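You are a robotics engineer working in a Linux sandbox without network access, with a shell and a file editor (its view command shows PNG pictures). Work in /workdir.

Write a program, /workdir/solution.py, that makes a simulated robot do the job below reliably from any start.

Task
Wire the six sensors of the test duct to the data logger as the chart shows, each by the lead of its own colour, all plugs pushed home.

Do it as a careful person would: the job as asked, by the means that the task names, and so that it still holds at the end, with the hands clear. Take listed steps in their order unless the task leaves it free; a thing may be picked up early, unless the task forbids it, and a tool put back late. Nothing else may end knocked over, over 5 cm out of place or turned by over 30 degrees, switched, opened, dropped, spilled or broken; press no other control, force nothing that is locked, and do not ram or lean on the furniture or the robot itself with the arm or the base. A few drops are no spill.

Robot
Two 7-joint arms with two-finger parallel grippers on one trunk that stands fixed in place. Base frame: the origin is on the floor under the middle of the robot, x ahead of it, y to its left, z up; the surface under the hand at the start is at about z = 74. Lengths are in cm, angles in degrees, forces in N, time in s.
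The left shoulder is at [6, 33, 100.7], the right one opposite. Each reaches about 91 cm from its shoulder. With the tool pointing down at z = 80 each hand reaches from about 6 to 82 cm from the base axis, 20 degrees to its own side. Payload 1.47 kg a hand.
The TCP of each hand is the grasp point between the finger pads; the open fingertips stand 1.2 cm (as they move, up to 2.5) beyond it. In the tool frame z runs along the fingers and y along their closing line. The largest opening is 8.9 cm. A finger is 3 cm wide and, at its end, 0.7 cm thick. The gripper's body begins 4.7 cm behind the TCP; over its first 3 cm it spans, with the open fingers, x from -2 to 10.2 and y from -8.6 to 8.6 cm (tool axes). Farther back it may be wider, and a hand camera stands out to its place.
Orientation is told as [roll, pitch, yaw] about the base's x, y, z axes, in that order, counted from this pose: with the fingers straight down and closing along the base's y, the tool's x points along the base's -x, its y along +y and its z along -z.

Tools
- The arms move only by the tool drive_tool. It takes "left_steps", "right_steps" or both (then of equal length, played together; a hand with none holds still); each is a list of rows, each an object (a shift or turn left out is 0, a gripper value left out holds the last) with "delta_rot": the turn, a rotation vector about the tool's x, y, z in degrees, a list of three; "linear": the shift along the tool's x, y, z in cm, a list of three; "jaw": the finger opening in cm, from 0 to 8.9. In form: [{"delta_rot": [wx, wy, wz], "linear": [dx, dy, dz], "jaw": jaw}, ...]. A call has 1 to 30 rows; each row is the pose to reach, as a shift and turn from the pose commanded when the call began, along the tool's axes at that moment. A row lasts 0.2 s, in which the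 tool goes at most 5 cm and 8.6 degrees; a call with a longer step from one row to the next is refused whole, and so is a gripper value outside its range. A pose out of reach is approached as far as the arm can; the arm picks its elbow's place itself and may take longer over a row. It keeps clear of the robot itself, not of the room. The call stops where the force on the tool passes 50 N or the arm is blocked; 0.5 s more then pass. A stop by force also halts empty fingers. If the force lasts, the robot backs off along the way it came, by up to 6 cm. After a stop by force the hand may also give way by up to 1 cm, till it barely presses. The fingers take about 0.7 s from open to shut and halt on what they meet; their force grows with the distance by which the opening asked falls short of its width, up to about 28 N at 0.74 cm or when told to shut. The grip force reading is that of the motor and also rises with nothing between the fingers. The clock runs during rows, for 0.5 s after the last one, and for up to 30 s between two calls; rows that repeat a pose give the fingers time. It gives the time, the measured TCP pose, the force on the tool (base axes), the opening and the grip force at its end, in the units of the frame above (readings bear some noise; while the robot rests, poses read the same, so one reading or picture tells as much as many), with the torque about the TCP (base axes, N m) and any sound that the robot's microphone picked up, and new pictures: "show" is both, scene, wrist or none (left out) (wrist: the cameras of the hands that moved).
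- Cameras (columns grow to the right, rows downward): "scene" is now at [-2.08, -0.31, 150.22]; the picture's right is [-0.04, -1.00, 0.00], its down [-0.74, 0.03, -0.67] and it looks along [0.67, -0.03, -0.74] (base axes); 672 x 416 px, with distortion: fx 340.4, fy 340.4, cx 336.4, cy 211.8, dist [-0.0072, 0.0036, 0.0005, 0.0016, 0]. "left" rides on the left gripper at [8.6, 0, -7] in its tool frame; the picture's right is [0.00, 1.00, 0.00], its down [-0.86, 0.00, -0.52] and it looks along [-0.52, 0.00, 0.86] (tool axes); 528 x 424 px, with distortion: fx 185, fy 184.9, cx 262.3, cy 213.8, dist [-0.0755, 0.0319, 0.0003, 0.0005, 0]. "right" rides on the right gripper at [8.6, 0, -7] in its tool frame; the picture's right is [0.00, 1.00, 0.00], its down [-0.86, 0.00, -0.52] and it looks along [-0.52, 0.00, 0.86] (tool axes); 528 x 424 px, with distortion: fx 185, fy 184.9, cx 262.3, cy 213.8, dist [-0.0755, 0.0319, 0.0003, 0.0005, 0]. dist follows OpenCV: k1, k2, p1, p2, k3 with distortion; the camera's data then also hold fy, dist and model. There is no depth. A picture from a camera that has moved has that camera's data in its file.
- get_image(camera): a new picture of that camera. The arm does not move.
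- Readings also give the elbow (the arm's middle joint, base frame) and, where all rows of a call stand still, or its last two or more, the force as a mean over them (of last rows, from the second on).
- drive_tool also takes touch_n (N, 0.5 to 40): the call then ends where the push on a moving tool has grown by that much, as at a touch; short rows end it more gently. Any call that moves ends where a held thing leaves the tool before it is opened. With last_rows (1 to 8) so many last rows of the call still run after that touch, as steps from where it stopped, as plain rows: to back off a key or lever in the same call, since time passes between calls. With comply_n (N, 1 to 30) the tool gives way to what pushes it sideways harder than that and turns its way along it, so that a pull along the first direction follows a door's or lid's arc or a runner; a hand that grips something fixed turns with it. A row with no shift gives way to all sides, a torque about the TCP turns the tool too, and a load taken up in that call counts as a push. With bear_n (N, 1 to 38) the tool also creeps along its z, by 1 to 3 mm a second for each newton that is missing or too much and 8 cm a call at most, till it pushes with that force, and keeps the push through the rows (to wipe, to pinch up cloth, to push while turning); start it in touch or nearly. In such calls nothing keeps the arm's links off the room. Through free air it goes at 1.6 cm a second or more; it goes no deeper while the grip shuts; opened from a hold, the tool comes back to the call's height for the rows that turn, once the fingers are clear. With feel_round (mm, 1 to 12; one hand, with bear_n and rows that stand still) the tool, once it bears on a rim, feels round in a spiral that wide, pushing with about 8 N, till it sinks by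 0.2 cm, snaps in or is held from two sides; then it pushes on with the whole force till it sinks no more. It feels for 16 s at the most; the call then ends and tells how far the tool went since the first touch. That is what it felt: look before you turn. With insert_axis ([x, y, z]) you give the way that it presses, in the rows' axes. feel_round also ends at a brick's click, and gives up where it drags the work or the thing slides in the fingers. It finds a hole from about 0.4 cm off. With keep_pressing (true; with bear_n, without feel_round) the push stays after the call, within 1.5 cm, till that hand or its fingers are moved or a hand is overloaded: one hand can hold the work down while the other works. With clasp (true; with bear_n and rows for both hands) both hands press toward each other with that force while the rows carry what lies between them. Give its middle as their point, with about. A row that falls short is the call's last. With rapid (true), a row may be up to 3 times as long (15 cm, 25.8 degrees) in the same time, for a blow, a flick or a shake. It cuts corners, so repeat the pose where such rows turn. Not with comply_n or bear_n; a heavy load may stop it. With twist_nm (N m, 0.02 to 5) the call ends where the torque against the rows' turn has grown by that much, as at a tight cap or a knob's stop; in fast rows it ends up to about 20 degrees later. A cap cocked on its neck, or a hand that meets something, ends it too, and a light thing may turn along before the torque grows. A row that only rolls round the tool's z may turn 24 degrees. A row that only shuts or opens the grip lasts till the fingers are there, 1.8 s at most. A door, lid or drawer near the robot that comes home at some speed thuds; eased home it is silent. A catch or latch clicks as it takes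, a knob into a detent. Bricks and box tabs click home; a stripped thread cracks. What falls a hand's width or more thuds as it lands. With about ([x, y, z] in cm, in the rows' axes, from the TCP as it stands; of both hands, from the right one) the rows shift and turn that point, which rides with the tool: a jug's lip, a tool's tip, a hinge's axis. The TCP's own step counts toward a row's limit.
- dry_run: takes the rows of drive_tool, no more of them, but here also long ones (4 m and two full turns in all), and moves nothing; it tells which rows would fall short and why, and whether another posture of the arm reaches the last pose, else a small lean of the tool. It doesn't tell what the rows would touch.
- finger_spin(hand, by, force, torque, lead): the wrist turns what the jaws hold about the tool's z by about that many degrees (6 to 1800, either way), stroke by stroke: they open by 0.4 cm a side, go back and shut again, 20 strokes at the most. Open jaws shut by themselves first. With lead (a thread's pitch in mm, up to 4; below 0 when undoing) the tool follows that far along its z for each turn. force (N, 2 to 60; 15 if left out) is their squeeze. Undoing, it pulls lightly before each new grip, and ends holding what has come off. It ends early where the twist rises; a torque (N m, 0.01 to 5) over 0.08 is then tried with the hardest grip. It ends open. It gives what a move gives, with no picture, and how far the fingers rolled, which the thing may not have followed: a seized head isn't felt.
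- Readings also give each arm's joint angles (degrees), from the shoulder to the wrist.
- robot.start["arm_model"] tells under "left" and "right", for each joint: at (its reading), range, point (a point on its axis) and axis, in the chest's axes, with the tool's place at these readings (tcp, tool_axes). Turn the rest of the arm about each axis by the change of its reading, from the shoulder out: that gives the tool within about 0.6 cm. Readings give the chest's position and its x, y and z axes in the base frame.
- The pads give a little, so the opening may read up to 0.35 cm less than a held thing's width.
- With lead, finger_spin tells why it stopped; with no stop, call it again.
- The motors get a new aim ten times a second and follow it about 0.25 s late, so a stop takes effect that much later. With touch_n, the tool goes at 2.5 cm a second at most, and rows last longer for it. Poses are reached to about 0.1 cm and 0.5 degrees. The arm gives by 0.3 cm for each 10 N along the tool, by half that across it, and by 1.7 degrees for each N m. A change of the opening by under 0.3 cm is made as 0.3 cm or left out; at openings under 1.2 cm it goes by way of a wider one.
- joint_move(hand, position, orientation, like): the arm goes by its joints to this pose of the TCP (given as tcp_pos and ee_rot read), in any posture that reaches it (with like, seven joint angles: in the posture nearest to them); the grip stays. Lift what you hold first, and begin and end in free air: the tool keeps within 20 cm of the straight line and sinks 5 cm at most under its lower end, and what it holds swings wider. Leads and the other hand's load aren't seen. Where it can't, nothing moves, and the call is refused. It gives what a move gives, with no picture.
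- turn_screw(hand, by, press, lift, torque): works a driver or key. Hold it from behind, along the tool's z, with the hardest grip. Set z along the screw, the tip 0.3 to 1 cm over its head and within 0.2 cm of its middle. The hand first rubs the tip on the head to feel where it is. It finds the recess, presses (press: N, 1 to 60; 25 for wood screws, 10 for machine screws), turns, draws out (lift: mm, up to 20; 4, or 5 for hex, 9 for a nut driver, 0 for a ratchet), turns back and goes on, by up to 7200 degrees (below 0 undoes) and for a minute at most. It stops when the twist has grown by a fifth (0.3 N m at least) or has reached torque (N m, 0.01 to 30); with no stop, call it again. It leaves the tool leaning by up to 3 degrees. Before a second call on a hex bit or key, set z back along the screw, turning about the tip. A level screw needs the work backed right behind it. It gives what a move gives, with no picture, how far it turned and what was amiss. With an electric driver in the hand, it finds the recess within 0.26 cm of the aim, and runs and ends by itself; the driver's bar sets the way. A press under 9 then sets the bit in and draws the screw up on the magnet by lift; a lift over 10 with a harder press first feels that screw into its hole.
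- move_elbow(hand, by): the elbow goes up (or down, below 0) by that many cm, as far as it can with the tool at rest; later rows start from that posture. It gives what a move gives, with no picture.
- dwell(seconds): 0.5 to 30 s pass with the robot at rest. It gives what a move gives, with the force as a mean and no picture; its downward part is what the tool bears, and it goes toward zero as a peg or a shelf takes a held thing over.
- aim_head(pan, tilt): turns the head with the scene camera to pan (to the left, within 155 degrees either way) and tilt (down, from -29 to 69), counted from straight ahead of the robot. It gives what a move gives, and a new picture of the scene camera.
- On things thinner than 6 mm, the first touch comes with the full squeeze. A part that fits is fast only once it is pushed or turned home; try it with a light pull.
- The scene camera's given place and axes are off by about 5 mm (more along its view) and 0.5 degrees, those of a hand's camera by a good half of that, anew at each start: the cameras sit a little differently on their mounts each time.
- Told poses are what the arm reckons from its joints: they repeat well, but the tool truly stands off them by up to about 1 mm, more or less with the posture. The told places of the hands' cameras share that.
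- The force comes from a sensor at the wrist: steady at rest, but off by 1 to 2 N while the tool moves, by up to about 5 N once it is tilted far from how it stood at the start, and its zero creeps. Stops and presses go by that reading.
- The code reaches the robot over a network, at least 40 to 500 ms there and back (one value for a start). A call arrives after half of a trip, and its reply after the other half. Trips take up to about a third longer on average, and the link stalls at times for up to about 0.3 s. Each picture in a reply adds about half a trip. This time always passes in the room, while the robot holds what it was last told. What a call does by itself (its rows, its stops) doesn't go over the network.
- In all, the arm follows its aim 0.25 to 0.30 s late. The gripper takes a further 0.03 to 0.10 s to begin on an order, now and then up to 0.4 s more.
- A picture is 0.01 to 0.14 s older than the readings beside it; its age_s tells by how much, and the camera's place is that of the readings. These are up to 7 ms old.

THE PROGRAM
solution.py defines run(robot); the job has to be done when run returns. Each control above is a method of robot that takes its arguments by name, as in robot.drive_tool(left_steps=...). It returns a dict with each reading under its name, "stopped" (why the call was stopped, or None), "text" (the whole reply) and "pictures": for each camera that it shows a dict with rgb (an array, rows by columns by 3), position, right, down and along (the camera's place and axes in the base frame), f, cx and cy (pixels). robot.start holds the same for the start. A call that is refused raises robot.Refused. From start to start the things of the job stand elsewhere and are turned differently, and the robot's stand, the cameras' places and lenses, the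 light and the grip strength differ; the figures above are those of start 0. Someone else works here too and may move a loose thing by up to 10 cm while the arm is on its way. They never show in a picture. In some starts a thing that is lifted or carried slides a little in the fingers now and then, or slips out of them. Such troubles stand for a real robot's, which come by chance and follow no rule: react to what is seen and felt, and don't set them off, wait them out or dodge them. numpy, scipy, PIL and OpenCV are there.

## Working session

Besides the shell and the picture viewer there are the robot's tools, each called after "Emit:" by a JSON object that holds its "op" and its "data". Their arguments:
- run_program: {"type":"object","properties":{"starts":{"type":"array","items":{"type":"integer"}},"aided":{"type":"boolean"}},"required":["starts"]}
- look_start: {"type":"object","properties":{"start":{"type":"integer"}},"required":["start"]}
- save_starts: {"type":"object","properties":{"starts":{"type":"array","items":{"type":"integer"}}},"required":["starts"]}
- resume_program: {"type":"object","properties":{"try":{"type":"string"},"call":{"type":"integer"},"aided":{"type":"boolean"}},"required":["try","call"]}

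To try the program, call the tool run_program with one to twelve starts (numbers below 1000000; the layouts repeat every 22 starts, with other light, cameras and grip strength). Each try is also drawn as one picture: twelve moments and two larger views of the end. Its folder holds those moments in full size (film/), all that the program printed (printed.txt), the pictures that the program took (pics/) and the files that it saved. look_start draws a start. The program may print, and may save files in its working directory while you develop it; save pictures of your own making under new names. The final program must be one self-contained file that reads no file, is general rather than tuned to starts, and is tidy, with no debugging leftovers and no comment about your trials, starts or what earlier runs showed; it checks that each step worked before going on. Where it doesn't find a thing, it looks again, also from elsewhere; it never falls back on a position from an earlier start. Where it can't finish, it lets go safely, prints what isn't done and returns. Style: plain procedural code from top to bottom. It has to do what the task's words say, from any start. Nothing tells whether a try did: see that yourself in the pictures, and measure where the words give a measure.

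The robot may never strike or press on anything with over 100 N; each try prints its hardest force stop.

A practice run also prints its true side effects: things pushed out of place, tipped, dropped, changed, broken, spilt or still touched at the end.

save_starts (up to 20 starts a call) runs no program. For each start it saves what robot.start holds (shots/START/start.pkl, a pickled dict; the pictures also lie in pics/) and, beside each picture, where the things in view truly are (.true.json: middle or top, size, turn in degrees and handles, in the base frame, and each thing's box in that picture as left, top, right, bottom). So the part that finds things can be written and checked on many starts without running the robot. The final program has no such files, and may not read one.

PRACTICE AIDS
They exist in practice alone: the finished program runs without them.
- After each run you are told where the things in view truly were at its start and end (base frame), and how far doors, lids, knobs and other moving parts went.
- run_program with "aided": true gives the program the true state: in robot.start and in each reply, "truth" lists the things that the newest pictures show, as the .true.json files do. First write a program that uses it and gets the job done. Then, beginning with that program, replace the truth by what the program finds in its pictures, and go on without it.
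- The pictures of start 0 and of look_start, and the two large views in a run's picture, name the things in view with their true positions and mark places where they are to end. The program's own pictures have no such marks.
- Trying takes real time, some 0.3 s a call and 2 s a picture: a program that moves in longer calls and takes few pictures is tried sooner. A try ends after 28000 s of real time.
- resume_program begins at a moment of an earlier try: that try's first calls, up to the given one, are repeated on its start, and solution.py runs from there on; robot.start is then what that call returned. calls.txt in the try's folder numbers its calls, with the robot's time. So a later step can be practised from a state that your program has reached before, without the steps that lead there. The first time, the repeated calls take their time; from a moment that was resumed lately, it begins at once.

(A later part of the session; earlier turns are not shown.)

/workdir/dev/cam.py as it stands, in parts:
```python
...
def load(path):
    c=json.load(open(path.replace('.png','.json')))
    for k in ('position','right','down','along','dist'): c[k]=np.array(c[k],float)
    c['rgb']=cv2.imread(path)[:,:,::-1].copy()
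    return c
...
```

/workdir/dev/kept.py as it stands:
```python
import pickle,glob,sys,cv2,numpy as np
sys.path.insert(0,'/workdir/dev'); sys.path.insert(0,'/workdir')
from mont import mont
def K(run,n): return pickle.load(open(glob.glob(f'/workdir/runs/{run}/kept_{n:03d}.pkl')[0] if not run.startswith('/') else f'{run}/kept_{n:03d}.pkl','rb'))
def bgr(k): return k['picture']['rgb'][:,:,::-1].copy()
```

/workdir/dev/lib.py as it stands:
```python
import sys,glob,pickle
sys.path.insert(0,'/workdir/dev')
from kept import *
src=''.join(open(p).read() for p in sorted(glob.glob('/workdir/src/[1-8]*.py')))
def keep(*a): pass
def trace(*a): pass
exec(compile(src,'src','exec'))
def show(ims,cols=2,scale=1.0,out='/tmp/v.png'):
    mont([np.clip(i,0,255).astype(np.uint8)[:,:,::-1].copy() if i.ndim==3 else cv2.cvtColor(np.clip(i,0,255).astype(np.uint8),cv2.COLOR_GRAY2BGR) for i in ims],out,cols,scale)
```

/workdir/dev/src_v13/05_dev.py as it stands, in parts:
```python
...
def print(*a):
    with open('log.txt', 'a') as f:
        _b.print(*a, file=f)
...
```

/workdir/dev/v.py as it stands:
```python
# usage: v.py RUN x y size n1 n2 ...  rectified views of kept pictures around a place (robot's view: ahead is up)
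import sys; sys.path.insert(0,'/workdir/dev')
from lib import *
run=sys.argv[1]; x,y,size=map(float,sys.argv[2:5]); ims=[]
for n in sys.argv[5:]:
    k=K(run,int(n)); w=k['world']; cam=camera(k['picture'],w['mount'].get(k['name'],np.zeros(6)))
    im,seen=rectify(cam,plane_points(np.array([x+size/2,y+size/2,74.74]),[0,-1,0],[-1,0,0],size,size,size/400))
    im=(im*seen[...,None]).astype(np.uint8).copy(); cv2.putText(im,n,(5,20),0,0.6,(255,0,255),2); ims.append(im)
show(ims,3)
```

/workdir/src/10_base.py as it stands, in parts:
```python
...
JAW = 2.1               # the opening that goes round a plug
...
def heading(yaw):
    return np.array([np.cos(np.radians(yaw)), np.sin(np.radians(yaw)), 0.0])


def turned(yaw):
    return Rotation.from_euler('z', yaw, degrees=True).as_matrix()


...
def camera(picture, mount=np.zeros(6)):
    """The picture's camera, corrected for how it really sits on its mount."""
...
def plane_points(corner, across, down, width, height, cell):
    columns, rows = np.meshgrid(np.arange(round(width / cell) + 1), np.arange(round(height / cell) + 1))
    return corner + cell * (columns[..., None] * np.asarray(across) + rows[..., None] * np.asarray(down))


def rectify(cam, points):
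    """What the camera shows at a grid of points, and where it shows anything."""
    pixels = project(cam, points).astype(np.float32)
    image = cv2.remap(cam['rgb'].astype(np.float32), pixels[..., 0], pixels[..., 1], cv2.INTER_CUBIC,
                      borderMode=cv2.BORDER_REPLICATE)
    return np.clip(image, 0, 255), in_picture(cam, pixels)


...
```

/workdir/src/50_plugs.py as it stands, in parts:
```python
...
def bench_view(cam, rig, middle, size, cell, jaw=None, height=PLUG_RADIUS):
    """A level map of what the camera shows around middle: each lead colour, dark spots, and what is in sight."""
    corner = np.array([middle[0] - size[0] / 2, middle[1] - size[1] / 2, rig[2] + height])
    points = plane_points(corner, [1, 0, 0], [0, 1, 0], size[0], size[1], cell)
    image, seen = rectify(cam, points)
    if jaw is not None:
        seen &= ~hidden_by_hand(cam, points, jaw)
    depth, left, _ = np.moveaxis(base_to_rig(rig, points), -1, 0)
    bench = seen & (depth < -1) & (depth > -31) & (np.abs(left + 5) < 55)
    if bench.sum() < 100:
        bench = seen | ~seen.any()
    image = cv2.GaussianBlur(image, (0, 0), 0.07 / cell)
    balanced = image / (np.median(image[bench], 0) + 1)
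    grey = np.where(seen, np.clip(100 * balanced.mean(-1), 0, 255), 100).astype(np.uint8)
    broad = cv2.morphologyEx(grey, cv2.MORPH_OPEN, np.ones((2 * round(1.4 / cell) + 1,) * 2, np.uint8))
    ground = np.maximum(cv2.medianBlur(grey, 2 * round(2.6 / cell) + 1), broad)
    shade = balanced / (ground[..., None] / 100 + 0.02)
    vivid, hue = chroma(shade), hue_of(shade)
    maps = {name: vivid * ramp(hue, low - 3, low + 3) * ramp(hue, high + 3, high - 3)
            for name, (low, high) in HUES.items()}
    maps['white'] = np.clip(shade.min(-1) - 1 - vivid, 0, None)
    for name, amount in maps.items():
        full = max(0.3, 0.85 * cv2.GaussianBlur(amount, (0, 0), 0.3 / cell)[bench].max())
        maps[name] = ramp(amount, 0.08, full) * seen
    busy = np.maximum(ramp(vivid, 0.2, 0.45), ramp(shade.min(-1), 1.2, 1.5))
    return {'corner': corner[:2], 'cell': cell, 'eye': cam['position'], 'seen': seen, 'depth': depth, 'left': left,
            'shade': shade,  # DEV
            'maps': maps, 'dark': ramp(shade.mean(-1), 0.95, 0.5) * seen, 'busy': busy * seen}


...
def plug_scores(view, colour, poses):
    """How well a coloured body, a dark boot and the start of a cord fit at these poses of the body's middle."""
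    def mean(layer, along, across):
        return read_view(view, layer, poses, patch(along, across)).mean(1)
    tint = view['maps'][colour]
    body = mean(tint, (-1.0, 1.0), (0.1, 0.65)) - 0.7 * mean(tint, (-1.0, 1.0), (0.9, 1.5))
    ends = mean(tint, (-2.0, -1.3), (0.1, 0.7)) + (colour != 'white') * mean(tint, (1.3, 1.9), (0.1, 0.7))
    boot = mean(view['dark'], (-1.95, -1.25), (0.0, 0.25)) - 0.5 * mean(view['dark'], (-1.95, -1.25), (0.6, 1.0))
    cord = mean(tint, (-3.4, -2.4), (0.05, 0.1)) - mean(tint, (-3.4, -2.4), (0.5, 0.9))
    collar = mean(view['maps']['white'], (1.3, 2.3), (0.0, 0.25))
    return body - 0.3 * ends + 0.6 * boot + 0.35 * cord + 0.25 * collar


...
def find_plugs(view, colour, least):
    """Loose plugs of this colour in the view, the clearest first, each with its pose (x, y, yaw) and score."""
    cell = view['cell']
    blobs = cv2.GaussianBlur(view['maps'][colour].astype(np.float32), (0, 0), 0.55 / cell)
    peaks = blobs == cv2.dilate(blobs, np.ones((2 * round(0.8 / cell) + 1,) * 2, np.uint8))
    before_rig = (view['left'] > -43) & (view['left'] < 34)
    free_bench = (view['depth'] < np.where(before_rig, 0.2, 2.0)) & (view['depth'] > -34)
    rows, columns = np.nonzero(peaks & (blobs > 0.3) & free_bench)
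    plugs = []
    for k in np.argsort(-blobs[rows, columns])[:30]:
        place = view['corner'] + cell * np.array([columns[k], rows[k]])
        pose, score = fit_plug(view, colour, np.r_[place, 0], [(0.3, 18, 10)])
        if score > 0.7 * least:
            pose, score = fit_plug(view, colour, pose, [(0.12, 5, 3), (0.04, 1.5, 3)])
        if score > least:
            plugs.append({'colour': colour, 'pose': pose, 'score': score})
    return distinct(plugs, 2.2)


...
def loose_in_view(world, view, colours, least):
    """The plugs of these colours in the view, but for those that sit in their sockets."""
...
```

Emit:
{"op": "run_program", "data": {"starts": [23,28,30,33,34,38,40,41,22,27,32,43], "aided": true}}

```text
start 23: the program ran to its end; ended at 749 s after 375 calls; force stops 0; side effects: none; picture: runs/015_start23/film.png
truly, at the start (base frame, cm): red lead middle [52.6, 4.0, 74.3]; red plug middle [54.8, 39.7, 74.7], turned 177.0 degrees; red plug middle [50.5, -31.7, 74.7], turned -4.0 degrees; yellow lead middle [59.9, -4.9, 74.4]; yellow plug middle [60.8, 31.6, 74.7], turned -2.0 degrees; yellow plug middle [54.0, -40.3, 74.7], turned 154.0 degrees; green lead middle [35.8, -9.8, 74.3]; green plug middle [35.1, 27.6, 74.7], turned -179.0 degrees; green plug middle [36.5, -47.1, 74.7], turned 1.0 degrees; blue lead middle [49.4, -9.9, 74.3]; blue plug middle [49.1, 25.9, 74.7], turned 0.0 degrees; blue plug middle [49.7, -45.7, 74.7], turned -120.0 degrees; white lead middle [40.1, 6.1, 74.3]; white plug middle [41.9, 42.6, 74.7], turned -3.0 degrees; white plug middle [38.3, -30.5, 74.7], turned 177.0 degrees; orange lead middle [58.9, -13.8, 74.3]
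truly, at the end (base frame, cm): red lead middle [45.8, -1.6, 75.4]; red plug middle [64.3, 20.9, 79.0], turned -87.0 degrees; red plug middle [48.6, -30.8, 74.7], turned -162.0 degrees; yellow lead middle [48.8, 6.0, 75.9]; yellow plug middle [64.5, 29.3, 79.0], turned -89.0 degrees; yellow plug middle [64.5, -15.0, 79.0], turned -89.0 degrees; green lead middle [46.1, -7.1, 75.8]; green plug middle [64.5, 8.3, 79.0], turned 75.0 degrees; green plug middle [64.5, -21.0, 79.0], turned -91.0 degrees; blue lead middle [49.3, -5.9, 75.8]; blue plug middle [64.5, 16.7, 79.0], turned -89.0 degrees; blue plug middle [64.5, -27.0, 79.0], turned -91.0 degrees; white lead middle [48.0, -12.8, 75.9]; white plug middle [64.5, -0.1, 79.0], turned -90.0 degrees; white plug middle [64.4, -33.0, 79.0], turned -126.0 degrees; orange lead middle [50.4, -14.9, 76.1]
DONE 11 tries 15 gaps [0.1, None, -0.0, -0.0, -0.1, -0.1, -0.05, -0.05, -0.05, 0.05, 0.05, -0.05]

start 28: the program ran to its end; ended at 681 s after 346 calls; force stops 0; side effects: none; picture: runs/015_start28/film.png
truly, at the start (base frame, cm): red lead middle [43.9, 8.8, 74.3]; red plug middle [49.6, 44.0, 74.7], turned 173.0 degrees; red plug middle [38.3, -26.4, 74.7], turned -9.0 degrees; yellow lead middle [58.7, 0.1, 74.3]; yellow plug middle [57.7, 36.6, 74.7], turned -178.0 degrees; yellow plug middle [59.7, -36.5, 74.7], turned 1.0 degrees; green lead middle [32.7, -9.6, 74.3]; green plug middle [31.8, 27.8, 74.7], turned -178.0 degrees; green plug middle [33.8, -46.9, 74.7], turned 1.0 degrees; blue lead middle [46.8, -9.1, 74.5]; blue plug middle [41.1, 25.7, 74.7], turned -172.0 degrees; blue plug middle [50.3, -44.3, 74.7], turned 6.0 degrees; white lead middle [46.2, 6.7, 74.4];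 white plug middle [44.8, 42.9, 74.7], turned 172.0 degrees; white plug middle [45.5, -29.5, 74.7], turned -14.0 degrees; orange lead middle [46.7, -2.5, 74.4]
truly, at the end (base frame, cm): red lead middle [42.6, 9.1, 75.9]; red plug middle [59.4, 25.9, 79.0], turned 87.0 degrees; red plug middle [59.4, -4.0, 79.0], turned 90.0 degrees; yellow lead middle [45.8, 9.1, 75.8]; yellow plug middle [59.5, 34.3, 79.0], turned -90.0 degrees; yellow plug middle [59.5, -10.0, 79.0], turned -90.0 degrees; green lead middle [41.7, -4.5, 76.1]; green plug middle [59.4, 13.3, 79.0], turned 31.0 degrees; green plug middle [59.5, -16.0, 79.0], turned -90.0 degrees; blue lead middle [44.8, -2.5, 76.1]; blue plug middle [59.5, 21.7, 79.0], turned 90.0 degrees; blue plug middle [59.4, -22.0, 78.9], turned 97.0 degrees; white lead middle [43.1, -6.7, 76.0]; white plug middle [59.4, 4.9, 79.0], turned -89.0 degrees; white plug middle [59.4, -28.0, 79.0], turned -95.0 degrees; orange lead middle [44.5, -8.9, 75.8]
DONE 12 tries 12 gaps [-0.0, -0.1, -0.05, -0.05, -0.0, -0.1, -0.0, 0.05, 0.15, 0.15, -0.1, 0.05]

start 30: the program ran to its end; ended at 468 s after 306 calls; force stops 0; side effects: none; picture: runs/015_start30/film.png
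truly, at the start (base frame, cm): red lead middle [51.0, -18.7, 74.4]; red plug middle [50.7, 17.0, 74.7], turned -1.0 degrees; red plug middle [50.8, -54.3, 74.7], turned -177.0 degrees; yellow lead middle [56.3, 0.0, 74.5]; yellow plug middle [52.6, 35.1, 74.7], turned -3.0 degrees; yellow plug middle [56.3, -35.2, 74.7], turned 177.0 degrees; green lead middle [36.9, 2.5, 74.3]; green plug middle [38.2, 39.8, 74.7], turned 178.0 degrees; green plug middle [35.7, -34.9, 74.7], turned -2.0 degrees; blue lead middle [59.0, -0.6, 74.3]; blue plug middle [56.4, 35.1, 74.7], turned 4.0 degrees; blue plug middle [61.6, -36.3, 74.7], turned -174.0 degrees; white lead middle [40.8, -6.3, 74.3]; white plug middle [41.3, 30.2, 74.7], turned -1.0 degrees; white plug middle [40.3, -42.9, 74.7], turned 179.0 degrees; orange lead middle [53.6, -10.1, 74.4]
truly, at the end (base frame, cm): red lead middle [50.1, -5.8, 76.2]; red plug middle [64.5, 15.9, 79.0], turned -88.0 degrees; red plug middle [64.4, -14.0, 79.0], turned -90.0 degrees; yellow lead middle [48.9, 2.0, 75.8]; yellow plug middle [64.5, 24.3, 79.0], turned -90.0 degrees; yellow plug middle [64.5, -20.0, 79.0], turned -93.0 degrees; green lead middle [48.3, -6.1, 76.2]; green plug middle [64.5, 3.3, 79.0], turned 90.0 degrees; green plug middle [64.3, -26.0, 79.0], turned 90.0 degrees; blue lead middle [51.4, -8.8, 75.8]; blue plug middle [64.5, 11.7, 79.0], turned -65.0 degrees; blue plug middle [64.5, -32.0, 79.0], turned -91.0 degrees; white lead middle [48.7, -17.1, 75.9]; white plug middle [64.4, -5.1, 79.0], turned -89.0 degrees; white plug middle [64.4, -38.0, 79.0], turned 172.0 degrees; orange lead middle [49.6, -18.4, 75.6]
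DONE 12 tries 13 gaps [-0.05, -0.0, -0.1, 0.05, -0.05, 0.05, -0.1, -0.05, -0.15, -0.05, 0.05, 0.1]

start 33: the program ran to its end; ended at 494 s after 315 calls; force stops 0; side effects: none; picture: runs/015_start33/film.png
truly, at the start (base frame, cm): red lead middle [50.9, -29.2, 74.3]; red plug middle [51.8, 6.6, 74.7], turned 177.0 degrees; red plug middle [51.2, -65.0, 74.7], turned 0.0 degrees; yellow lead middle [60.2, -18.6, 74.4]; yellow plug middle [56.9, 17.6, 74.7], turned 3.0 degrees; yellow plug middle [60.6, -54.8, 74.7], turned 174.0 degrees; green lead middle [34.9, -24.5, 74.3]; green plug middle [34.4, 12.9, 74.7], turned -179.0 degrees; green plug middle [35.5, -61.8, 74.7], turned 1.0 degrees; blue lead middle [52.1, -14.6, 74.4]; blue plug middle [49.3, 19.8, 74.7], turned 169.0 degrees; blue plug middle [54.7, -49.5, 74.7], turned 5.0 degrees; white lead middle [42.0, -9.1, 74.3]; white plug middle [41.6, 27.5, 74.7], turned 1.0 degrees; white plug middle [42.4, -45.6, 74.7], turned -179.0 degrees; orange lead middle [60.3, -19.1, 74.3]
truly, at the end (base frame, cm): red lead middle [47.6, -11.3, 75.8]; red plug middle [64.5, 5.9, 79.0], turned 89.0 degrees; red plug middle [64.4, -24.0, 79.0], turned 94.0 degrees; yellow lead middle [57.0, -12.1, 76.0]; yellow plug middle [64.3, 14.3, 79.0], turned -89.0 degrees; yellow plug middle [64.4, -30.0, 79.0], turned -84.0 degrees; green lead middle [46.0, -22.2, 76.3]; green plug middle [64.5, -6.7, 79.0], turned 94.0 degrees; green plug middle [64.3, -36.0, 79.0], turned -90.0 degrees; blue lead middle [49.4, -19.9, 75.6]; blue plug middle [64.4, 1.7, 78.9], turned 82.0 degrees; blue plug middle [64.4, -42.0, 78.9], turned 94.0 degrees; white lead middle [47.0, -31.1, 75.8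]; white plug middle [64.4, -15.1, 79.0], turned -89.0 degrees; white plug middle [64.5, -48.0, 79.0], turned 94.0 degrees; orange lead middle [58.3, -26.0, 75.8]
DONE 12 tries 12 gaps [-0.2, 0.1, -0.0, -0.1, -0.1, -0.0, -0.0, 0.1, 0.15, 0.05, -0.2, -0.0]

start 34: the program ran to its end; ended at 643 s after 382 calls; force stops 0; side effects: none; picture: runs/015_start34/film.png
truly, at the start (base frame, cm): red lead middle [52.0, 2.7, 74.3]; red plug middle [49.0, 37.9, 74.7], turned -178.0 degrees; red plug middle [55.3, -32.5, 74.7], turned 2.0 degrees; yellow lead middle [57.7, -12.7, 74.3]; yellow plug middle [55.8, 23.8, 74.7], turned -177.0 degrees; yellow plug middle [59.6, -49.3, 74.7], turned 3.0 degrees; green lead middle [44.3, -17.5, 74.5]; green plug middle [42.2, 17.6, 74.7], turned -154.0 degrees; green plug middle [40.6, -53.1, 74.7], turned 9.0 degrees; blue lead middle [52.0, -3.3, 74.5]; blue plug middle [47.8, 31.8, 74.7], turned -178.0 degrees; blue plug middle [54.4, -38.6, 74.7], turned 4.0 degrees; white lead middle [38.2, -2.4, 74.4]; white plug middle [39.7, 33.8, 74.7], turned -14.0 degrees; white plug middle [43.1, -38.4, 74.7], turned -158.0 degrees; orange lead middle [48.0, -11.6, 74.3]
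truly, at the end (base frame, cm): red lead middle [47.7, -0.5, 75.8]; red plug middle [59.4, 15.9, 79.0], turned -91.0 degrees; red plug middle [59.5, -14.0, 79.0], turned -78.0 degrees; yellow lead middle [47.6, -1.6, 75.8]; yellow plug middle [59.5, 24.3, 79.0], turned -89.0 degrees; yellow plug middle [59.4, -19.9, 79.0], turned 90.0 degrees; green lead middle [41.3, -12.4, 75.8]; green plug middle [59.5, 3.3, 79.0], turned 89.0 degrees; green plug middle [59.5, -26.0, 79.0], turned 93.0 degrees; blue lead middle [46.5, -8.1, 75.7]; blue plug middle [59.4, 11.7, 79.0], turned 89.0 degrees; blue plug middle [59.5, -32.0, 79.0], turned 91.0 degrees; white lead middle [43.1, -19.5, 75.8]; white plug middle [59.5, -5.1, 79.0], turned -91.0 degrees; white plug middle [59.4, -38.0, 78.9], turned -97.0 degrees; orange lead middle [43.0, -21.2, 75.7]
DONE 12 tries 13 gaps [0.05, -0.15, -0.0, 0.1, -0.1, -0.05, -0.0, -0.05, -0.05, 0.15, -0.0, -0.0]

start 38: the program ran to its end; ended at 1061 s after 535 calls; force stops 1, the hardest at 50 N; side effects: none; picture: runs/015_start38/film.png
truly, at the start (base frame, cm): red lead middle [56.4, -17.6, 74.6]; red plug middle [61.1, 17.4, 74.7], turned 3.0 degrees; red plug middle [52.7, -52.6, 74.7], turned 179.0 degrees; yellow lead middle [58.2, -3.2, 74.3]; yellow plug middle [56.6, 32.3, 74.7], turned 170.0 degrees; yellow plug middle [60.4, -38.9, 74.7], turned 2.0 degrees; green lead middle [40.6, -16.4, 74.3]; green plug middle [38.1, 20.9, 74.7], turned 4.0 degrees; green plug middle [43.0, -53.7, 74.7], turned -176.0 degrees; blue lead middle [53.7, -11.8, 74.4]; blue plug middle [49.4, 23.5, 74.7], turned 2.0 degrees; blue plug middle [60.1, -46.9, 74.7], turned -175.0 degrees; white lead middle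 [45.4, -1.7, 74.4]; white plug middle [49.5, 34.6, 74.7], turned -7.0 degrees; white plug middle [39.3, -37.7, 74.7], turned 169.0 degrees; orange lead middle [55.4, -10.8, 74.5]
truly, at the end (base frame, cm): red lead middle [58.7, -10.8, 77.7]; red plug middle [64.5, 15.8, 79.0], turned -86.0 degrees; red plug middle [64.4, -14.1, 79.0], turned -88.0 degrees; yellow lead middle [55.1, -0.6, 75.3]; yellow plug middle [64.3, 24.3, 79.0], turned 86.0 degrees; yellow plug middle [64.4, -20.0, 79.0], turned -90.0 degrees; green lead middle [46.1, -12.0, 76.0]; green plug middle [64.4, 3.3, 79.0], turned -89.0 degrees; green plug middle [64.5, -26.0, 79.0], turned -91.0 degrees; blue lead middle [57.8, -7.0, 75.6]; blue plug middle [64.3, 11.7, 79.0], turned -89.0 degrees; blue plug middle [64.4, -32.0, 78.9], turned -99.0 degrees; white lead middle [47.1, -20.7, 75.7]; white plug middle [64.3, -5.1, 79.0], turned -91.0 degrees; white plug middle [64.4, -38.0, 79.0], turned -91.0 degrees; orange lead middle [59.0, -14.8, 76.6]
DONE 12 tries 14 gaps [-0.05, -0.05, 0.2, -0.05, -0.0, -0.2, 0.1, 0.4, 0.05, 0.05, -0.2, -0.1]

start 40: the program ran to its end; ended at 528 s after 335 calls; force stops 0; side effects: none; picture: runs/015_start40/film.png
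truly, at the start (base frame, cm): red lead middle [44.3, -12.2, 74.4]; red plug middle [45.6, 23.2, 74.7], turned 0.0 degrees; red plug middle [44.0, -47.7, 74.7], turned -180.0 degrees; yellow lead middle [58.5, -21.1, 74.4]; yellow plug middle [47.7, 13.0, 74.7], turned 38.0 degrees; yellow plug middle [63.1, -57.3, 74.7], turned -173.0 degrees; green lead middle [34.7, -5.2, 74.3]; green plug middle [34.5, 32.2, 74.7], turned -179.0 degrees; green plug middle [35.0, -42.5, 74.7], turned 0.0 degrees; blue lead middle [45.0, -4.0, 74.4]; blue plug middle [42.0, 31.1, 74.7], turned 177.0 degrees; blue plug middle [47.8, -39.0, 74.7], turned 8.0 degrees; white lead middle [38.1, -12.5, 74.3]; white plug middle [37.8, 24.0, 74.7], turned 1.0 degrees; white plug middle [38.5, -49.1, 74.7], turned -179.0 degrees; orange lead middle [53.5, -1.1, 74.3]
truly, at the end (base frame, cm): red lead middle [50.6, -11.1, 76.1]; red plug middle [64.4, 10.9, 79.0], turned -85.0 degrees; red plug middle [64.5, -19.0, 79.0], turned -90.0 degrees; yellow lead middle [51.5, -5.0, 75.7]; yellow plug middle [64.4, 19.2, 78.9], turned -88.0 degrees; yellow plug middle [64.4, -25.1, 79.0], turned -90.0 degrees; green lead middle [46.2, -14.8, 75.9]; green plug middle [64.4, -1.7, 78.9], turned -83.0 degrees; green plug middle [64.5, -31.0, 79.0], turned 91.0 degrees; blue lead middle [49.7, -13.6, 76.0]; blue plug middle [64.3, 6.7, 79.0], turned 89.0 degrees; blue plug middle [64.4, -37.0, 78.9], turned 94.0 degrees; white lead middle [46.8, -26.3, 75.9]; white plug middle [64.4, -10.1, 79.0], turned -90.0 degrees; white plug middle [64.4, -43.0, 79.0], turned -106.0 degrees; orange lead middle [50.1, -23.7, 75.6]
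DONE 12 tries 13 gaps [-0.0, -0.1, 0.1, -0.05, -0.0, -0.15, 0.05, -0.0, 0.05, 0.05, 0.05, -0.0]

start 41: the program ran to its end; ended at 601 s after 359 calls; force stops 0; side effects: none; picture: runs/015_start41/film.png
truly, at the start (base frame, cm): red lead middle [41.7, 10.5, 74.4]; red plug middle [36.8, 45.7, 74.7], turned -171.0 degrees; red plug middle [45.7, -24.7, 74.7], turned 1.0 degrees; yellow lead middle [57.4, 6.8, 74.3]; yellow plug middle [56.9, 43.3, 74.7], turned -179.0 degrees; yellow plug middle [58.0, -29.8, 74.7], turned 1.0 degrees; green lead middle [43.2, -9.6, 74.3]; green plug middle [31.1, 25.3, 74.5], turned 22.0 degrees; green plug middle [49.0, -46.4, 74.7], turned -173.0 degrees; blue lead middle [60.0, -0.1, 74.3]; blue plug middle [59.7, 35.7, 74.7], turned 0.0 degrees; blue plug middle [60.3, -35.9, 74.7], turned -6.0 degrees; white lead middle [44.3, -3.5, 74.4]; white plug middle [42.1, 32.3, 74.7], turned 17.0 degrees; white plug middle [42.5, -39.8, 74.7], turned -179.0 degrees; orange lead middle [53.1, 13.7, 74.3]
truly, at the end (base frame, cm): red lead middle [47.5, 8.5, 76.0]; red plug middle [64.3, 25.9, 79.0], turned -91.0 degrees; red plug middle [64.4, -4.0, 79.0], turned 94.0 degrees; yellow lead middle [53.2, 8.1, 75.8]; yellow plug middle [64.5, 34.3, 79.0], turned -90.0 degrees; yellow plug middle [64.4, -10.1, 79.0], turned 79.0 degrees; green lead middle [38.5, -11.4, 67.4]; green plug middle [29.3, -12.8, 38.1], turned 63.0 degrees; green plug middle [64.5, -16.0, 79.0], turned -91.0 degrees; blue lead middle [49.3, 1.0, 75.9]; blue plug middle [64.5, 21.7, 79.0], turned 86.0 degrees; blue plug middle [64.5, -22.0, 79.0], turned -95.0 degrees; white lead middle [48.2, -7.2, 76.5]; white plug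 middle [64.5, 4.9, 79.0], turned -90.0 degrees; white plug middle [64.5, -28.0, 79.0], turned -92.0 degrees; orange lead middle [49.9, -7.8, 76.2]
DONE 11 tries 13 gaps [-0.0, -0.3, -0.05, -0.0, None, -0.0, -0.0, -0.0, -0.15, -0.05, -0.05, -0.05]

start 22: the program ran to its end; ended at 478 s after 297 calls; force stops 0; side effects: none; picture: runs/015_start22/film.png
truly, at the start (base frame, cm): red lead middle [46.0, 1.3, 74.4]; red plug middle [49.2, 36.8, 74.7], turned -4.0 degrees; red plug middle [43.5, -34.4, 74.7], turned 180.0 degrees; yellow lead middle [64.9, -3.9, 74.3]; yellow plug middle [66.5, 32.6, 74.7], turned 178.0 degrees; yellow plug middle [63.3, -40.5, 74.7], turned -3.0 degrees; green lead middle [44.6, -13.7, 74.3]; green plug middle [41.7, 22.9, 74.7], turned 0.0 degrees; green plug middle [47.7, -50.4, 74.7], turned -178.0 degrees; blue lead middle [47.9, -0.8, 74.4]; blue plug middle [41.9, 34.1, 74.7], turned -174.0 degrees; blue plug middle [54.9, -35.4, 74.7], turned 18.0 degrees; white lead middle [50.2, -9.1, 74.3]; white plug middle [51.4, 27.2, 74.7], turned -3.0 degrees; white plug middle [49.0, -45.5, 74.7], turned -4.0 degrees; orange lead middle [57.2, -5.2, 74.3]
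truly, at the end (base frame, cm): red lead middle [52.1, 6.5, 75.8]; red plug middle [69.4, 20.9, 79.0], turned -88.0 degrees; red plug middle [69.5, -9.0, 79.0], turned -91.0 degrees; yellow lead middle [54.6, 4.9, 75.8]; yellow plug middle [69.4, 29.3, 79.0], turned -85.0 degrees; yellow plug middle [69.4, -15.0, 79.0], turned -93.0 degrees; green lead middle [51.0, -7.1, 76.1]; green plug middle [69.3, 8.3, 79.0], turned 90.0 degrees; green plug middle [69.5, -21.0, 79.0], turned 88.0 degrees; blue lead middle [53.9, -5.6, 76.1]; blue plug middle [69.4, 16.7, 79.0], turned 91.0 degrees; blue plug middle [69.4, -27.0, 79.0], turned 92.0 degrees; white lead middle [53.8, -12.8, 75.9]; white plug middle [69.4, -0.1, 79.0], turned -77.0 degrees; white plug middle [69.5, -33.0, 79.0], turned 91.0 degrees; orange lead middle [55.3, -12.7, 75.9]
DONE 12 tries 12 gaps [0.05, -0.1, 0.1, -0.05, -0.0, -0.2, -0.0, -0.0, 0.05, -0.05, -0.05, -0.05]

start 27: the program ran to its end; ended at 576 s after 360 calls; force stops 0; side effects: none; picture: runs/015_start27/film.png
truly, at the start (base frame, cm): red lead middle [60.8, -14.9, 74.3]; red plug middle [67.3, 20.2, 74.7], turned 173.0 degrees; red plug middle [54.3, -49.9, 74.7], turned 174.0 degrees; yellow lead middle [52.2, 4.4, 74.3]; yellow plug middle [52.5, 41.0, 74.7], turned 180.0 degrees; yellow plug middle [52.0, -32.1, 74.7], turned 0.0 degrees; green lead middle [43.3, -12.0, 74.3]; green plug middle [40.1, 25.2, 74.7], turned -175.0 degrees; green plug middle [46.5, -49.3, 74.7], turned 4.0 degrees; blue lead middle [64.2, -12.5, 74.4]; blue plug middle [64.8, 22.8, 74.7], turned 168.0 degrees; blue plug middle [64.2, -48.0, 74.7], turned -1.0 degrees; white lead middle [46.0, -6.3, 74.3]; white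 plug middle [47.2, 30.3, 74.7], turned -2.0 degrees; white plug middle [44.8, -42.8, 74.8], turned -133.0 degrees; orange lead middle [59.7, -2.6, 74.4]
truly, at the end (base frame, cm): red lead middle [55.1, 0.7, 76.0]; red plug middle [69.5, 20.9, 79.0], turned -90.0 degrees; red plug middle [69.5, -9.0, 79.0], turned -90.0 degrees; yellow lead middle [53.9, 7.7, 75.8]; yellow plug middle [69.4, 29.2, 78.9], turned -82.0 degrees; yellow plug middle [69.4, -15.0, 79.0], turned -93.0 degrees; green lead middle [51.1, -7.5, 75.9]; green plug middle [69.4, 8.3, 78.9], turned 83.0 degrees; green plug middle [69.5, -21.0, 79.0], turned 89.0 degrees; blue lead middle [54.7, -5.3, 75.8]; blue plug middle [69.4, 16.7, 79.0], turned -89.0 degrees; blue plug middle [69.4, -27.0, 79.0], turned 93.0 degrees; white lead middle [52.3, -15.3, 75.8]; white plug middle [69.5, -0.1, 79.0], turned -89.0 degrees; white plug middle [69.5, -33.0, 79.0], turned 92.0 degrees; orange lead middle [54.8, -14.0, 76.0]
DONE 12 tries 13 gaps [-0.1, -0.1, 0.15, -0.0, 0.1, -0.1, -0.0, -0.05, -0.05, -0.05, -0.0, -0.05]

start 32: the program ran to its end; ended at 428 s after 281 calls; force stops 0; side effects: none; picture: runs/015_start32/film.png
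truly, at the start (base frame, cm): red lead middle [57.3, -4.2, 74.4]; red plug middle [50.4, 30.2, 74.7], turned 6.0 degrees; red plug middle [63.0, -38.1, 74.7], turned 171.0 degrees; yellow lead middle [66.8, -17.0, 74.3]; yellow plug middle [65.2, 19.5, 74.7], turned -177.0 degrees; yellow plug middle [68.5, -53.5, 74.7], turned 3.0 degrees; green lead middle [44.9, 2.3, 74.3]; green plug middle [46.9, 39.6, 74.7], turned -2.0 degrees; green plug middle [43.0, -35.0, 74.7], turned -3.0 degrees; blue lead middle [59.3, -7.4, 74.4]; blue plug middle [63.5, 27.8, 74.7], turned 172.0 degrees; blue plug middle [53.8, -42.3, 74.7], turned -4.0 degrees; white lead middle [48.9, -16.4, 74.4]; white plug middle [41.0, 19.0, 74.7], turned 24.0 degrees; white plug middle [52.7, -52.8, 74.7], turned -173.0 degrees; orange lead middle [57.2, -10.2, 74.3]
truly, at the end (base frame, cm): red lead middle [56.0, -2.7, 76.2]; red plug middle [69.5, 15.9, 79.0], turned -90.0 degrees; red plug middle [69.5, -14.0, 79.0], turned -88.0 degrees; yellow lead middle [56.9, -1.9, 75.9]; yellow plug middle [69.4, 24.3, 78.9], turned 96.0 degrees; yellow plug middle [69.4, -20.0, 79.0], turned 97.0 degrees; green lead middle [51.1, -11.4, 75.9]; green plug middle [69.4, 3.3, 79.0], turned -89.0 degrees; green plug middle [69.4, -26.0, 79.0], turned 125.0 degrees; blue lead middle [55.9, -9.1, 75.7]; blue plug middle [69.5, 11.7, 79.0], turned 88.0 degrees; blue plug middle [69.4, -32.0, 79.1], turned -81.0 degrees; white lead middle [51.8, -21.4, 75.9]; white plug middle [69.5, -5.1, 79.0], turned -90.0 degrees; white plug middle [69.5, -38.0, 79.0], turned -90.0 degrees; orange lead middle [54.1, -19.1, 75.5]
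DONE 12 tries 12 gaps [-0.1, -0.1, 0.1, 0.05, -0.0, -0.0, -0.05, -0.1, -0.05, 0.05, -0.0, -0.0]

start 43: the program ran to its end; ended at 522 s after 334 calls; force stops 0; side effects: none; picture: runs/015_start43/film.png
truly, at the start (base frame, cm): red lead middle [49.8, -0.9, 74.4]; red plug middle [50.6, 34.6, 74.7], turned -2.0 degrees; red plug middle [50.0, -36.4, 74.7], turned -173.0 degrees; yellow lead middle [66.5, -5.6, 74.5]; yellow plug middle [58.8, 29.8, 74.7], turned 23.0 degrees; yellow plug middle [69.1, -42.1, 74.7], turned -176.0 degrees; green lead middle [51.1, 9.3, 74.4]; green plug middle [56.6, 46.2, 74.7], turned 176.0 degrees; green plug middle [47.7, -27.2, 74.7], turned 9.0 degrees; blue lead middle [54.1, 0.0, 74.4]; blue plug middle [53.8, 35.7, 74.7], turned -170.0 degrees; blue plug middle [54.7, -35.8, 74.7], turned 3.0 degrees; white lead middle [49.3, -9.7, 74.4]; white plug middle [45.0, 26.5, 74.7], turned -174.0 degrees; white plug middle [54.9, -45.8, 74.7], turned 6.0 degrees; orange lead middle [63.3, 0.1, 74.3]
truly, at the end (base frame, cm): red lead middle [52.5, 9.0, 75.9]; red plug middle [69.5, 25.9, 79.0], turned -89.0 degrees; red plug middle [69.5, -4.0, 79.0], turned -91.0 degrees; yellow lead middle [56.8, 9.5, 75.9]; yellow plug middle [69.4, 34.3, 79.0], turned 90.0 degrees; yellow plug middle [69.4, -10.0, 79.0], turned -89.0 degrees; green lead middle [52.6, 2.7, 75.8]; green plug middle [69.5, 13.3, 79.0], turned 85.0 degrees; green plug middle [69.5, -16.0, 79.0], turned 94.0 degrees; blue lead middle [54.7, -1.5, 75.8]; blue plug middle [69.4, 21.7, 78.9], turned 90.0 degrees; blue plug middle [69.4, -22.0, 79.0], turned 92.0 degrees; white lead middle [52.9, -7.6, 75.9]; white plug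 middle [69.5, 4.9, 79.0], turned -92.0 degrees; white plug middle [69.5, -28.0, 79.0], turned 92.0 degrees; orange lead middle [62.1, -6.2, 75.9]
DONE 12 tries 12 gaps [-0.1, -0.1, -0.05, -0.0, -0.0, -0.0, 0.05, 0.1, -0.05, 0.05, -0.1, 0.2]
```

```bash
cd /workdir; python3 dev/log2.py 015_start{23,28,30,33,34,38,40,41,22,27,32,43}
```

```text
015_start23
  39 yellow0 #11: rake G pr OK
  128 yellow9 #20: G.24 tow.08 p0.01/0.38 G.09 nudge G pr OK
  265 blue3 #36: G.28 nudge G pr OK
  354 red8 #46: L0 L0
  510 red8 #65: L0 L0
  528 red8 #68: L0 L0
  565 red8 #77: L0 L0
015_start28
  37 yellow9 #11: rake rake rake rake G pr OK
  154 yellow0 #19: rake G pr OK
  280 white12 #32: G.06 tow.01 p0.04/0.35 G.22 nudge G.22 t0.46 pr OK
  360 white7 #40: G.17 tow.04 p0.31/0.4 G pr OK
015_start30
  59 blue3 #15: G w1.52 pr OK
  117 blue11 #23: G STOP(the held thing left the too)
  199 red2 #37: G.03 tow.01 p0.05/0.35 G.12 nudge G pr OK
015_start33
  34 orange6 #11: rake G.35 tow.11 p-0.07/0.27 G.27 nudge G.28 t0.34 pr OK
  120 yellow9 #20: rake G pr OK
  214 blue11 #33: G.03 tow.0 p0.07/0.36 G pr OK
015_start34
  34 yellow9 #11: rake tow.03 p0.01/0.35 G pr OK
  129 red8 #21: G.18 tow.12 p0.3/0.0 nudge G.22 nudge G pr OK
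  195 blue11 #29: G.26 tow.0 p0.03/0.35 G pr OK
  301 blue3 #43: G STOP(the held thing left the too)
  327 orange6 #49: G.08 tow.21 p0.46/0.4 G pr OK
  377 white12 #55: G.34 tow.09 p0.02/0.35 G.14 nudge G pr OK
  440 green5 #63: G.12 tow.11 p0.07/0.68 G.11 nudge G.09 t0.44 pr OK
015_start38
  40 red2 #11: rake G pr OK
  98 yellow9 #16: GNone.29 nudge GNone.29 nudge G.27 t0.27 w1.12 nudge G.30 t0.35 STOP(the force on the tool passe) w1.15 nudge G.29 t0.34 w1.15 nudge G.28 t0.36 w1.12 nudge
  279 orange6 #33: G.22 tow.08 p0.06/0.38 G.25 tow.07 p0.05/0.38 G.08 pr OK
  453 blue3 #49: G.1 tow.01 p0.08/0.35 G pr OK
  552 orange13 #59: tow.16 p0.01/0.32 tow.16 p0.02/0.32 tow.15 p-0.0/0.32 tow.15 p0.01/0.32 G.21 tow.15 p-0.01/0.32 G.20 nudge
  670 orange13 #68: tow.03 p0.02/0.32 G.12 tow.01 p0.02/0.32 tow.05 p0.01/0.32 G.05 nudge tow.04 p-0.0/0.32 G pr OK
  804 white12 #79: G.04 tow.21 p0.02/0.38 G.17 nudge G.13 t0.28 pr OK
  965 green10 #95: G pr OK reseat 0.4 True [ 1.46 -26.87 4.87]
015_start40
  62 orange6 #15: G STOP(the held thing left the too)
  144 yellow0 #29: G.12 tow.03 p0.17/0.33 G pr OK
  197 red2 #35: G t0.39 tow.13 p0.4/0.35 G pr OK
  246 orange6 #41: G.06 tow.17 p0.59/0.55 G.15 nudge L0 G.24 t0.53 pr OK
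015_start41
  120 yellow0 #23: G.23 tow.09 p0.05/0.32 G.10 nudge G pr OK
  268 red8 #43: G.11 tow.01 p0.05/0.32 G.09 nudge G.06 pr OK
  425 green5 #63: L0 L0
  437 green5 #66: L0 L0
015_start22
  33 yellow0 #11: rake G pr OK
  108 orange6 #20: G.14 tow.03 p-0.0/0.36 G pr OK
  248 white12 #38: G.22 tow.1 p-0.06/0.4 G pr OK
015_start27
  90 orange13 #19: G.31 tow.12 p0.05/0.4 G.24 nudge G pr OK
  150 red2 #27: rake G.2 tow.05 p0.03/0.4 G.16 nudge G pr OK
  342 white12 #52: G.13 tow.05 p0.06/0.4 G.15 nudge G.18 t0.29 pr OK
  408 white7 #60: G STOP(the held thing left the too)
  436 white7 #66: G.06 tow.19 p0.25/0.53 G pr OK
015_start32
  208 blue11 #35: G.05 tow.0 p0.09/0.36 G pr OK
  311 green10 #49: G w1.52 pr OK
015_start43
  212 blue3 #35: G.10 tow.11 p0.04/0.41 G.39 nudge nudge tow.13 p0.03/0.37 G.24 t1.35 tow.04 p0.06/0.37 G pr OK
  345 green10 #49: G.28 tow.05 p0.08/0.41 G.03 nudge G pr OK
```

```bash
cd /workdir; grep NEXT runs/015_start23/log.txt | tail -8; python3 dev/v.py 015_start23 49 -30 24 46 47 65 66 77 78
```

```text
NEXT 354 red 8 [ 48.8 -30.2 -39.5] 0.9 5
NEXT 363 white 12 [ 38.8 -30.  -91.5] 1.53 4
NEXT 400 white 7 [41.7 27.4 90. ] 1.47 3
NEXT 436 green 5 [36.  26.1 87. ] 1.26 3
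NEXT 475 green 10 [ 36.5 -46.3 -85. ] 1.35 1
NEXT 510 red 8 [43.8  0.6 59. ] 0.67 1
NEXT 528 red 8 [  64.6   21.1 -175.5] 0.66 1
NEXT 565 red 8 [ 48.6 -29.9 -75.5] 1.19 1
```

View /tmp/v.png

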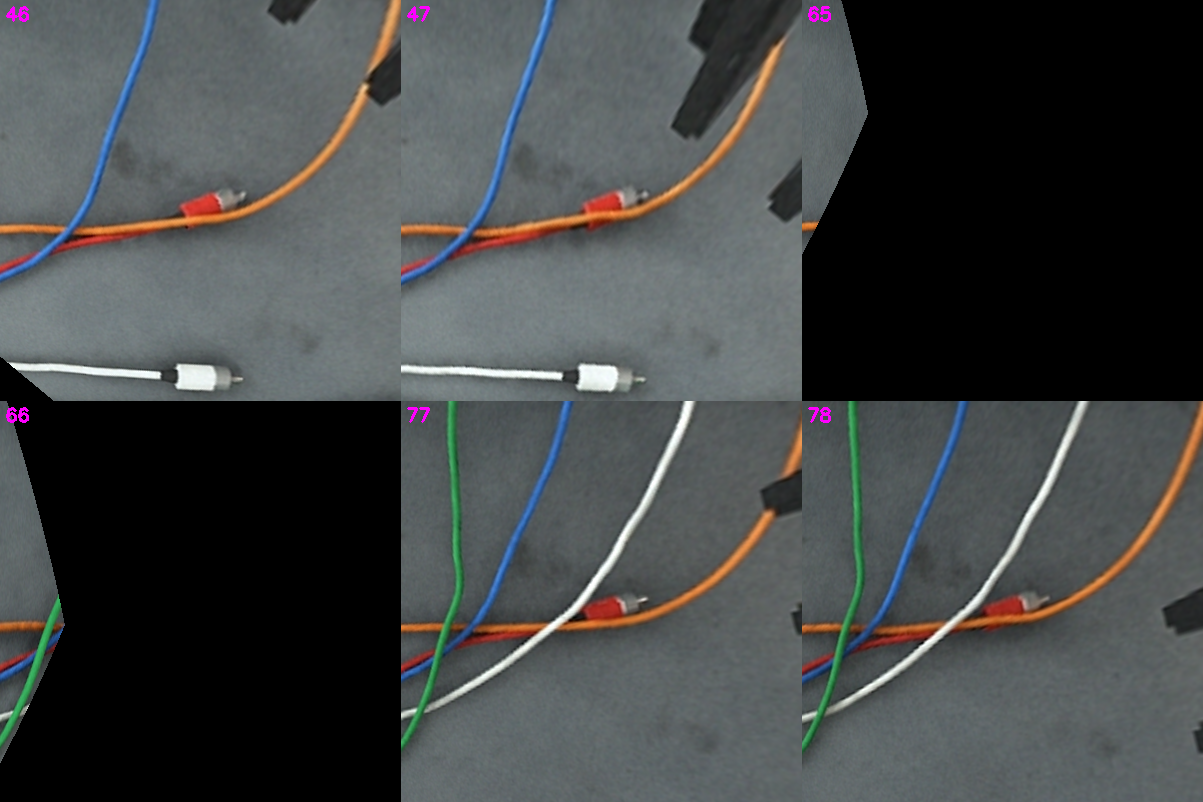

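```bash
cd /workdir; nproc; cat > dev/t_scores.py <<'E'
import sys,re,io,contextlib; sys.path.insert(0,'/workdir/dev')
from lib import *
from multiprocessing import Pool
def job(a):
    run,n,near=a
    k=K(run,n); w=k['world']; h=k['name']
    cam=camera(k['picture'],w['mount'][h]); view=bench_view(cam,w['rig'][h],near,(40,40),0.1,JAW)
    cols=sorted({e['colour'] for e in w['ends'] if not e['done']})
    out=[]
    for p in loose_in_view(w,view,cols,0.7):
        if np.linalg.norm(p['pose'][:2]-near)<12:
            pts=plane_points(np.r_[p['pose'][:2],74.74]+turned(p['pose'][2])@[-6,-3,0],heading(p['pose'][2]),heading(p['pose'][2]+90),10,6,0.07)
            out.append((p['score'],run,n,p['colour'],p['pose'],rectify(cam,pts)[0].astype(np.uint8)))
    return out
jobs=[]
for run in sorted(glob.glob('/workdir/runs/01[2-9]_*')):
    run=run.split('/')[-1]; t=open('/workdir/runs/%s/log.txt'%run).read()
    for m in re.finditer(r'(?m)^    \S+ [lr] (\S+) (\S+) (\S+) .*\n  \[pic (\d+) \w+\]\n  locate',t):
        if float(m.group(3))>88: jobs.append((run,int(m.group(4)),np.array([float(m.group(1)),float(m.group(2))])))
print(len(jobs))
with Pool() as p: R=sum(p.map(job,jobs),[])
pickle.dump(R,open('/tmp/scores.pkl','wb'))
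print(np.histogram([r[0] for r in R],np.arange(0.7,2.1,0.1)))
E
time python3 dev/t_scores.py; cat > dev/t_scores2.py <<'E'
import sys; sys.path.insert(0,'/workdir/dev')
from lib import *
R=pickle.load(open('/tmp/scores.pkl','rb')); lo,hi=map(float,sys.argv[1:3]); ims=[]; seen=[]
for r in sorted(R,key=lambda r:-r[0]):
    if lo<r[0]<hi and not any(s[1]==r[1] and s[3]==r[3] and np.linalg.norm(s[4][:2]-r[4][:2])<1 for s in seen):
        seen.append(r); im=r[5].copy(); cv2.putText(im,'%.2f %s'%(r[0],r[3]),(2,12),0,0.4,(255,0,255),1); ims.append(im)
print(len(ims)); show(ims[:80],8)
E
python3 dev/t_scores2.py 0.85 1.4
```

```text
2
570
(array([479, 183,  47,  17,  18,   7,  18,  13,  50, 136, 292, 403, 133]), array([0.7, 0.8, 0.9, 1. , 1.1, 1.2, 1.3, 1.4, 1.5, 1.6, 1.7, 1.8, 1.9,
       2. ]))
128
real	1m1.612s
user	1m59.349s
sys	0m0.581s
```

View /tmp/v.png

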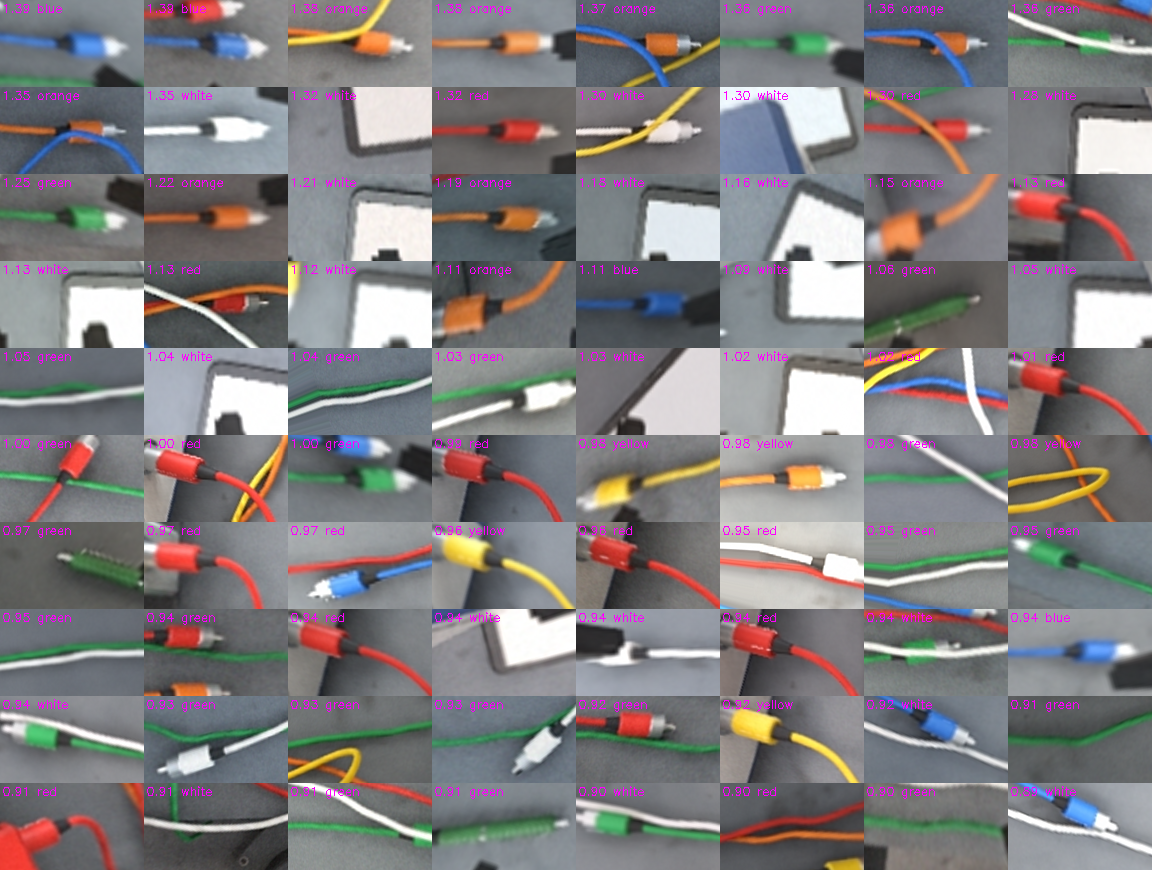

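```bash
cd /workdir; python3 - <<'E'
def sub(path, old, new):
    t=open(path).read(); assert t.count(old)==1,(path,old[:50],t.count(old)); open(path,'w').write(t.replace(old,new))
sub('src/50_plugs.py',"""    return {'corner': corner[:2],""","""    paper = cv2.dilate((broad > 130).astype(np.uint8), np.ones((2 * round(1.2 / cell) + 1,) * 2, np.uint8)) > 0
    return {'corner': corner[:2],""")
sub('src/50_plugs.py',"""'busy': busy * seen}""","""'busy': busy * seen, 'paper': paper}""")
sub('src/50_plugs.py',"""(blobs > 0.3) & free_bench)""","""(blobs > 0.3) & free_bench & ~(view['paper'] & (colour == 'white')))""")
sub('src/50_plugs.py',"""    ends = mean(tint, (-2.0, -1.3), (0.1, 0.7)) + (colour != 'white') * mean(tint, (1.3, 1.9), (0.1, 0.7))
""","""    ends = mean(tint, (-2.0, -1.3), (0.1, 0.7)) + (colour != 'white') * mean(tint, (1.3, 1.9), (0.1, 0.7))
    beyond = mean(tint, (3.0, 4.2), (0.0, 0.4))
""")
sub('src/50_plugs.py',"body - 0.3 * ends + 0.6 * boot","body - 0.45 * ends - 0.3 * beyond + 0.6 * boot")
E
cp /tmp/scores.pkl /tmp/scores0.pkl; python3 dev/t_scores.py; python3 dev/t_scores2.py 0.78 1.25
```

```text
570
(array([239,  60,  36,  17,   8,   6,  20,  17,  63, 143, 320, 368, 110]), array([0.7, 0.8, 0.9, 1. , 1.1, 1.2, 1.3, 1.4, 1.5, 1.6, 1.7, 1.8, 1.9,
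       2. ]))
121
```

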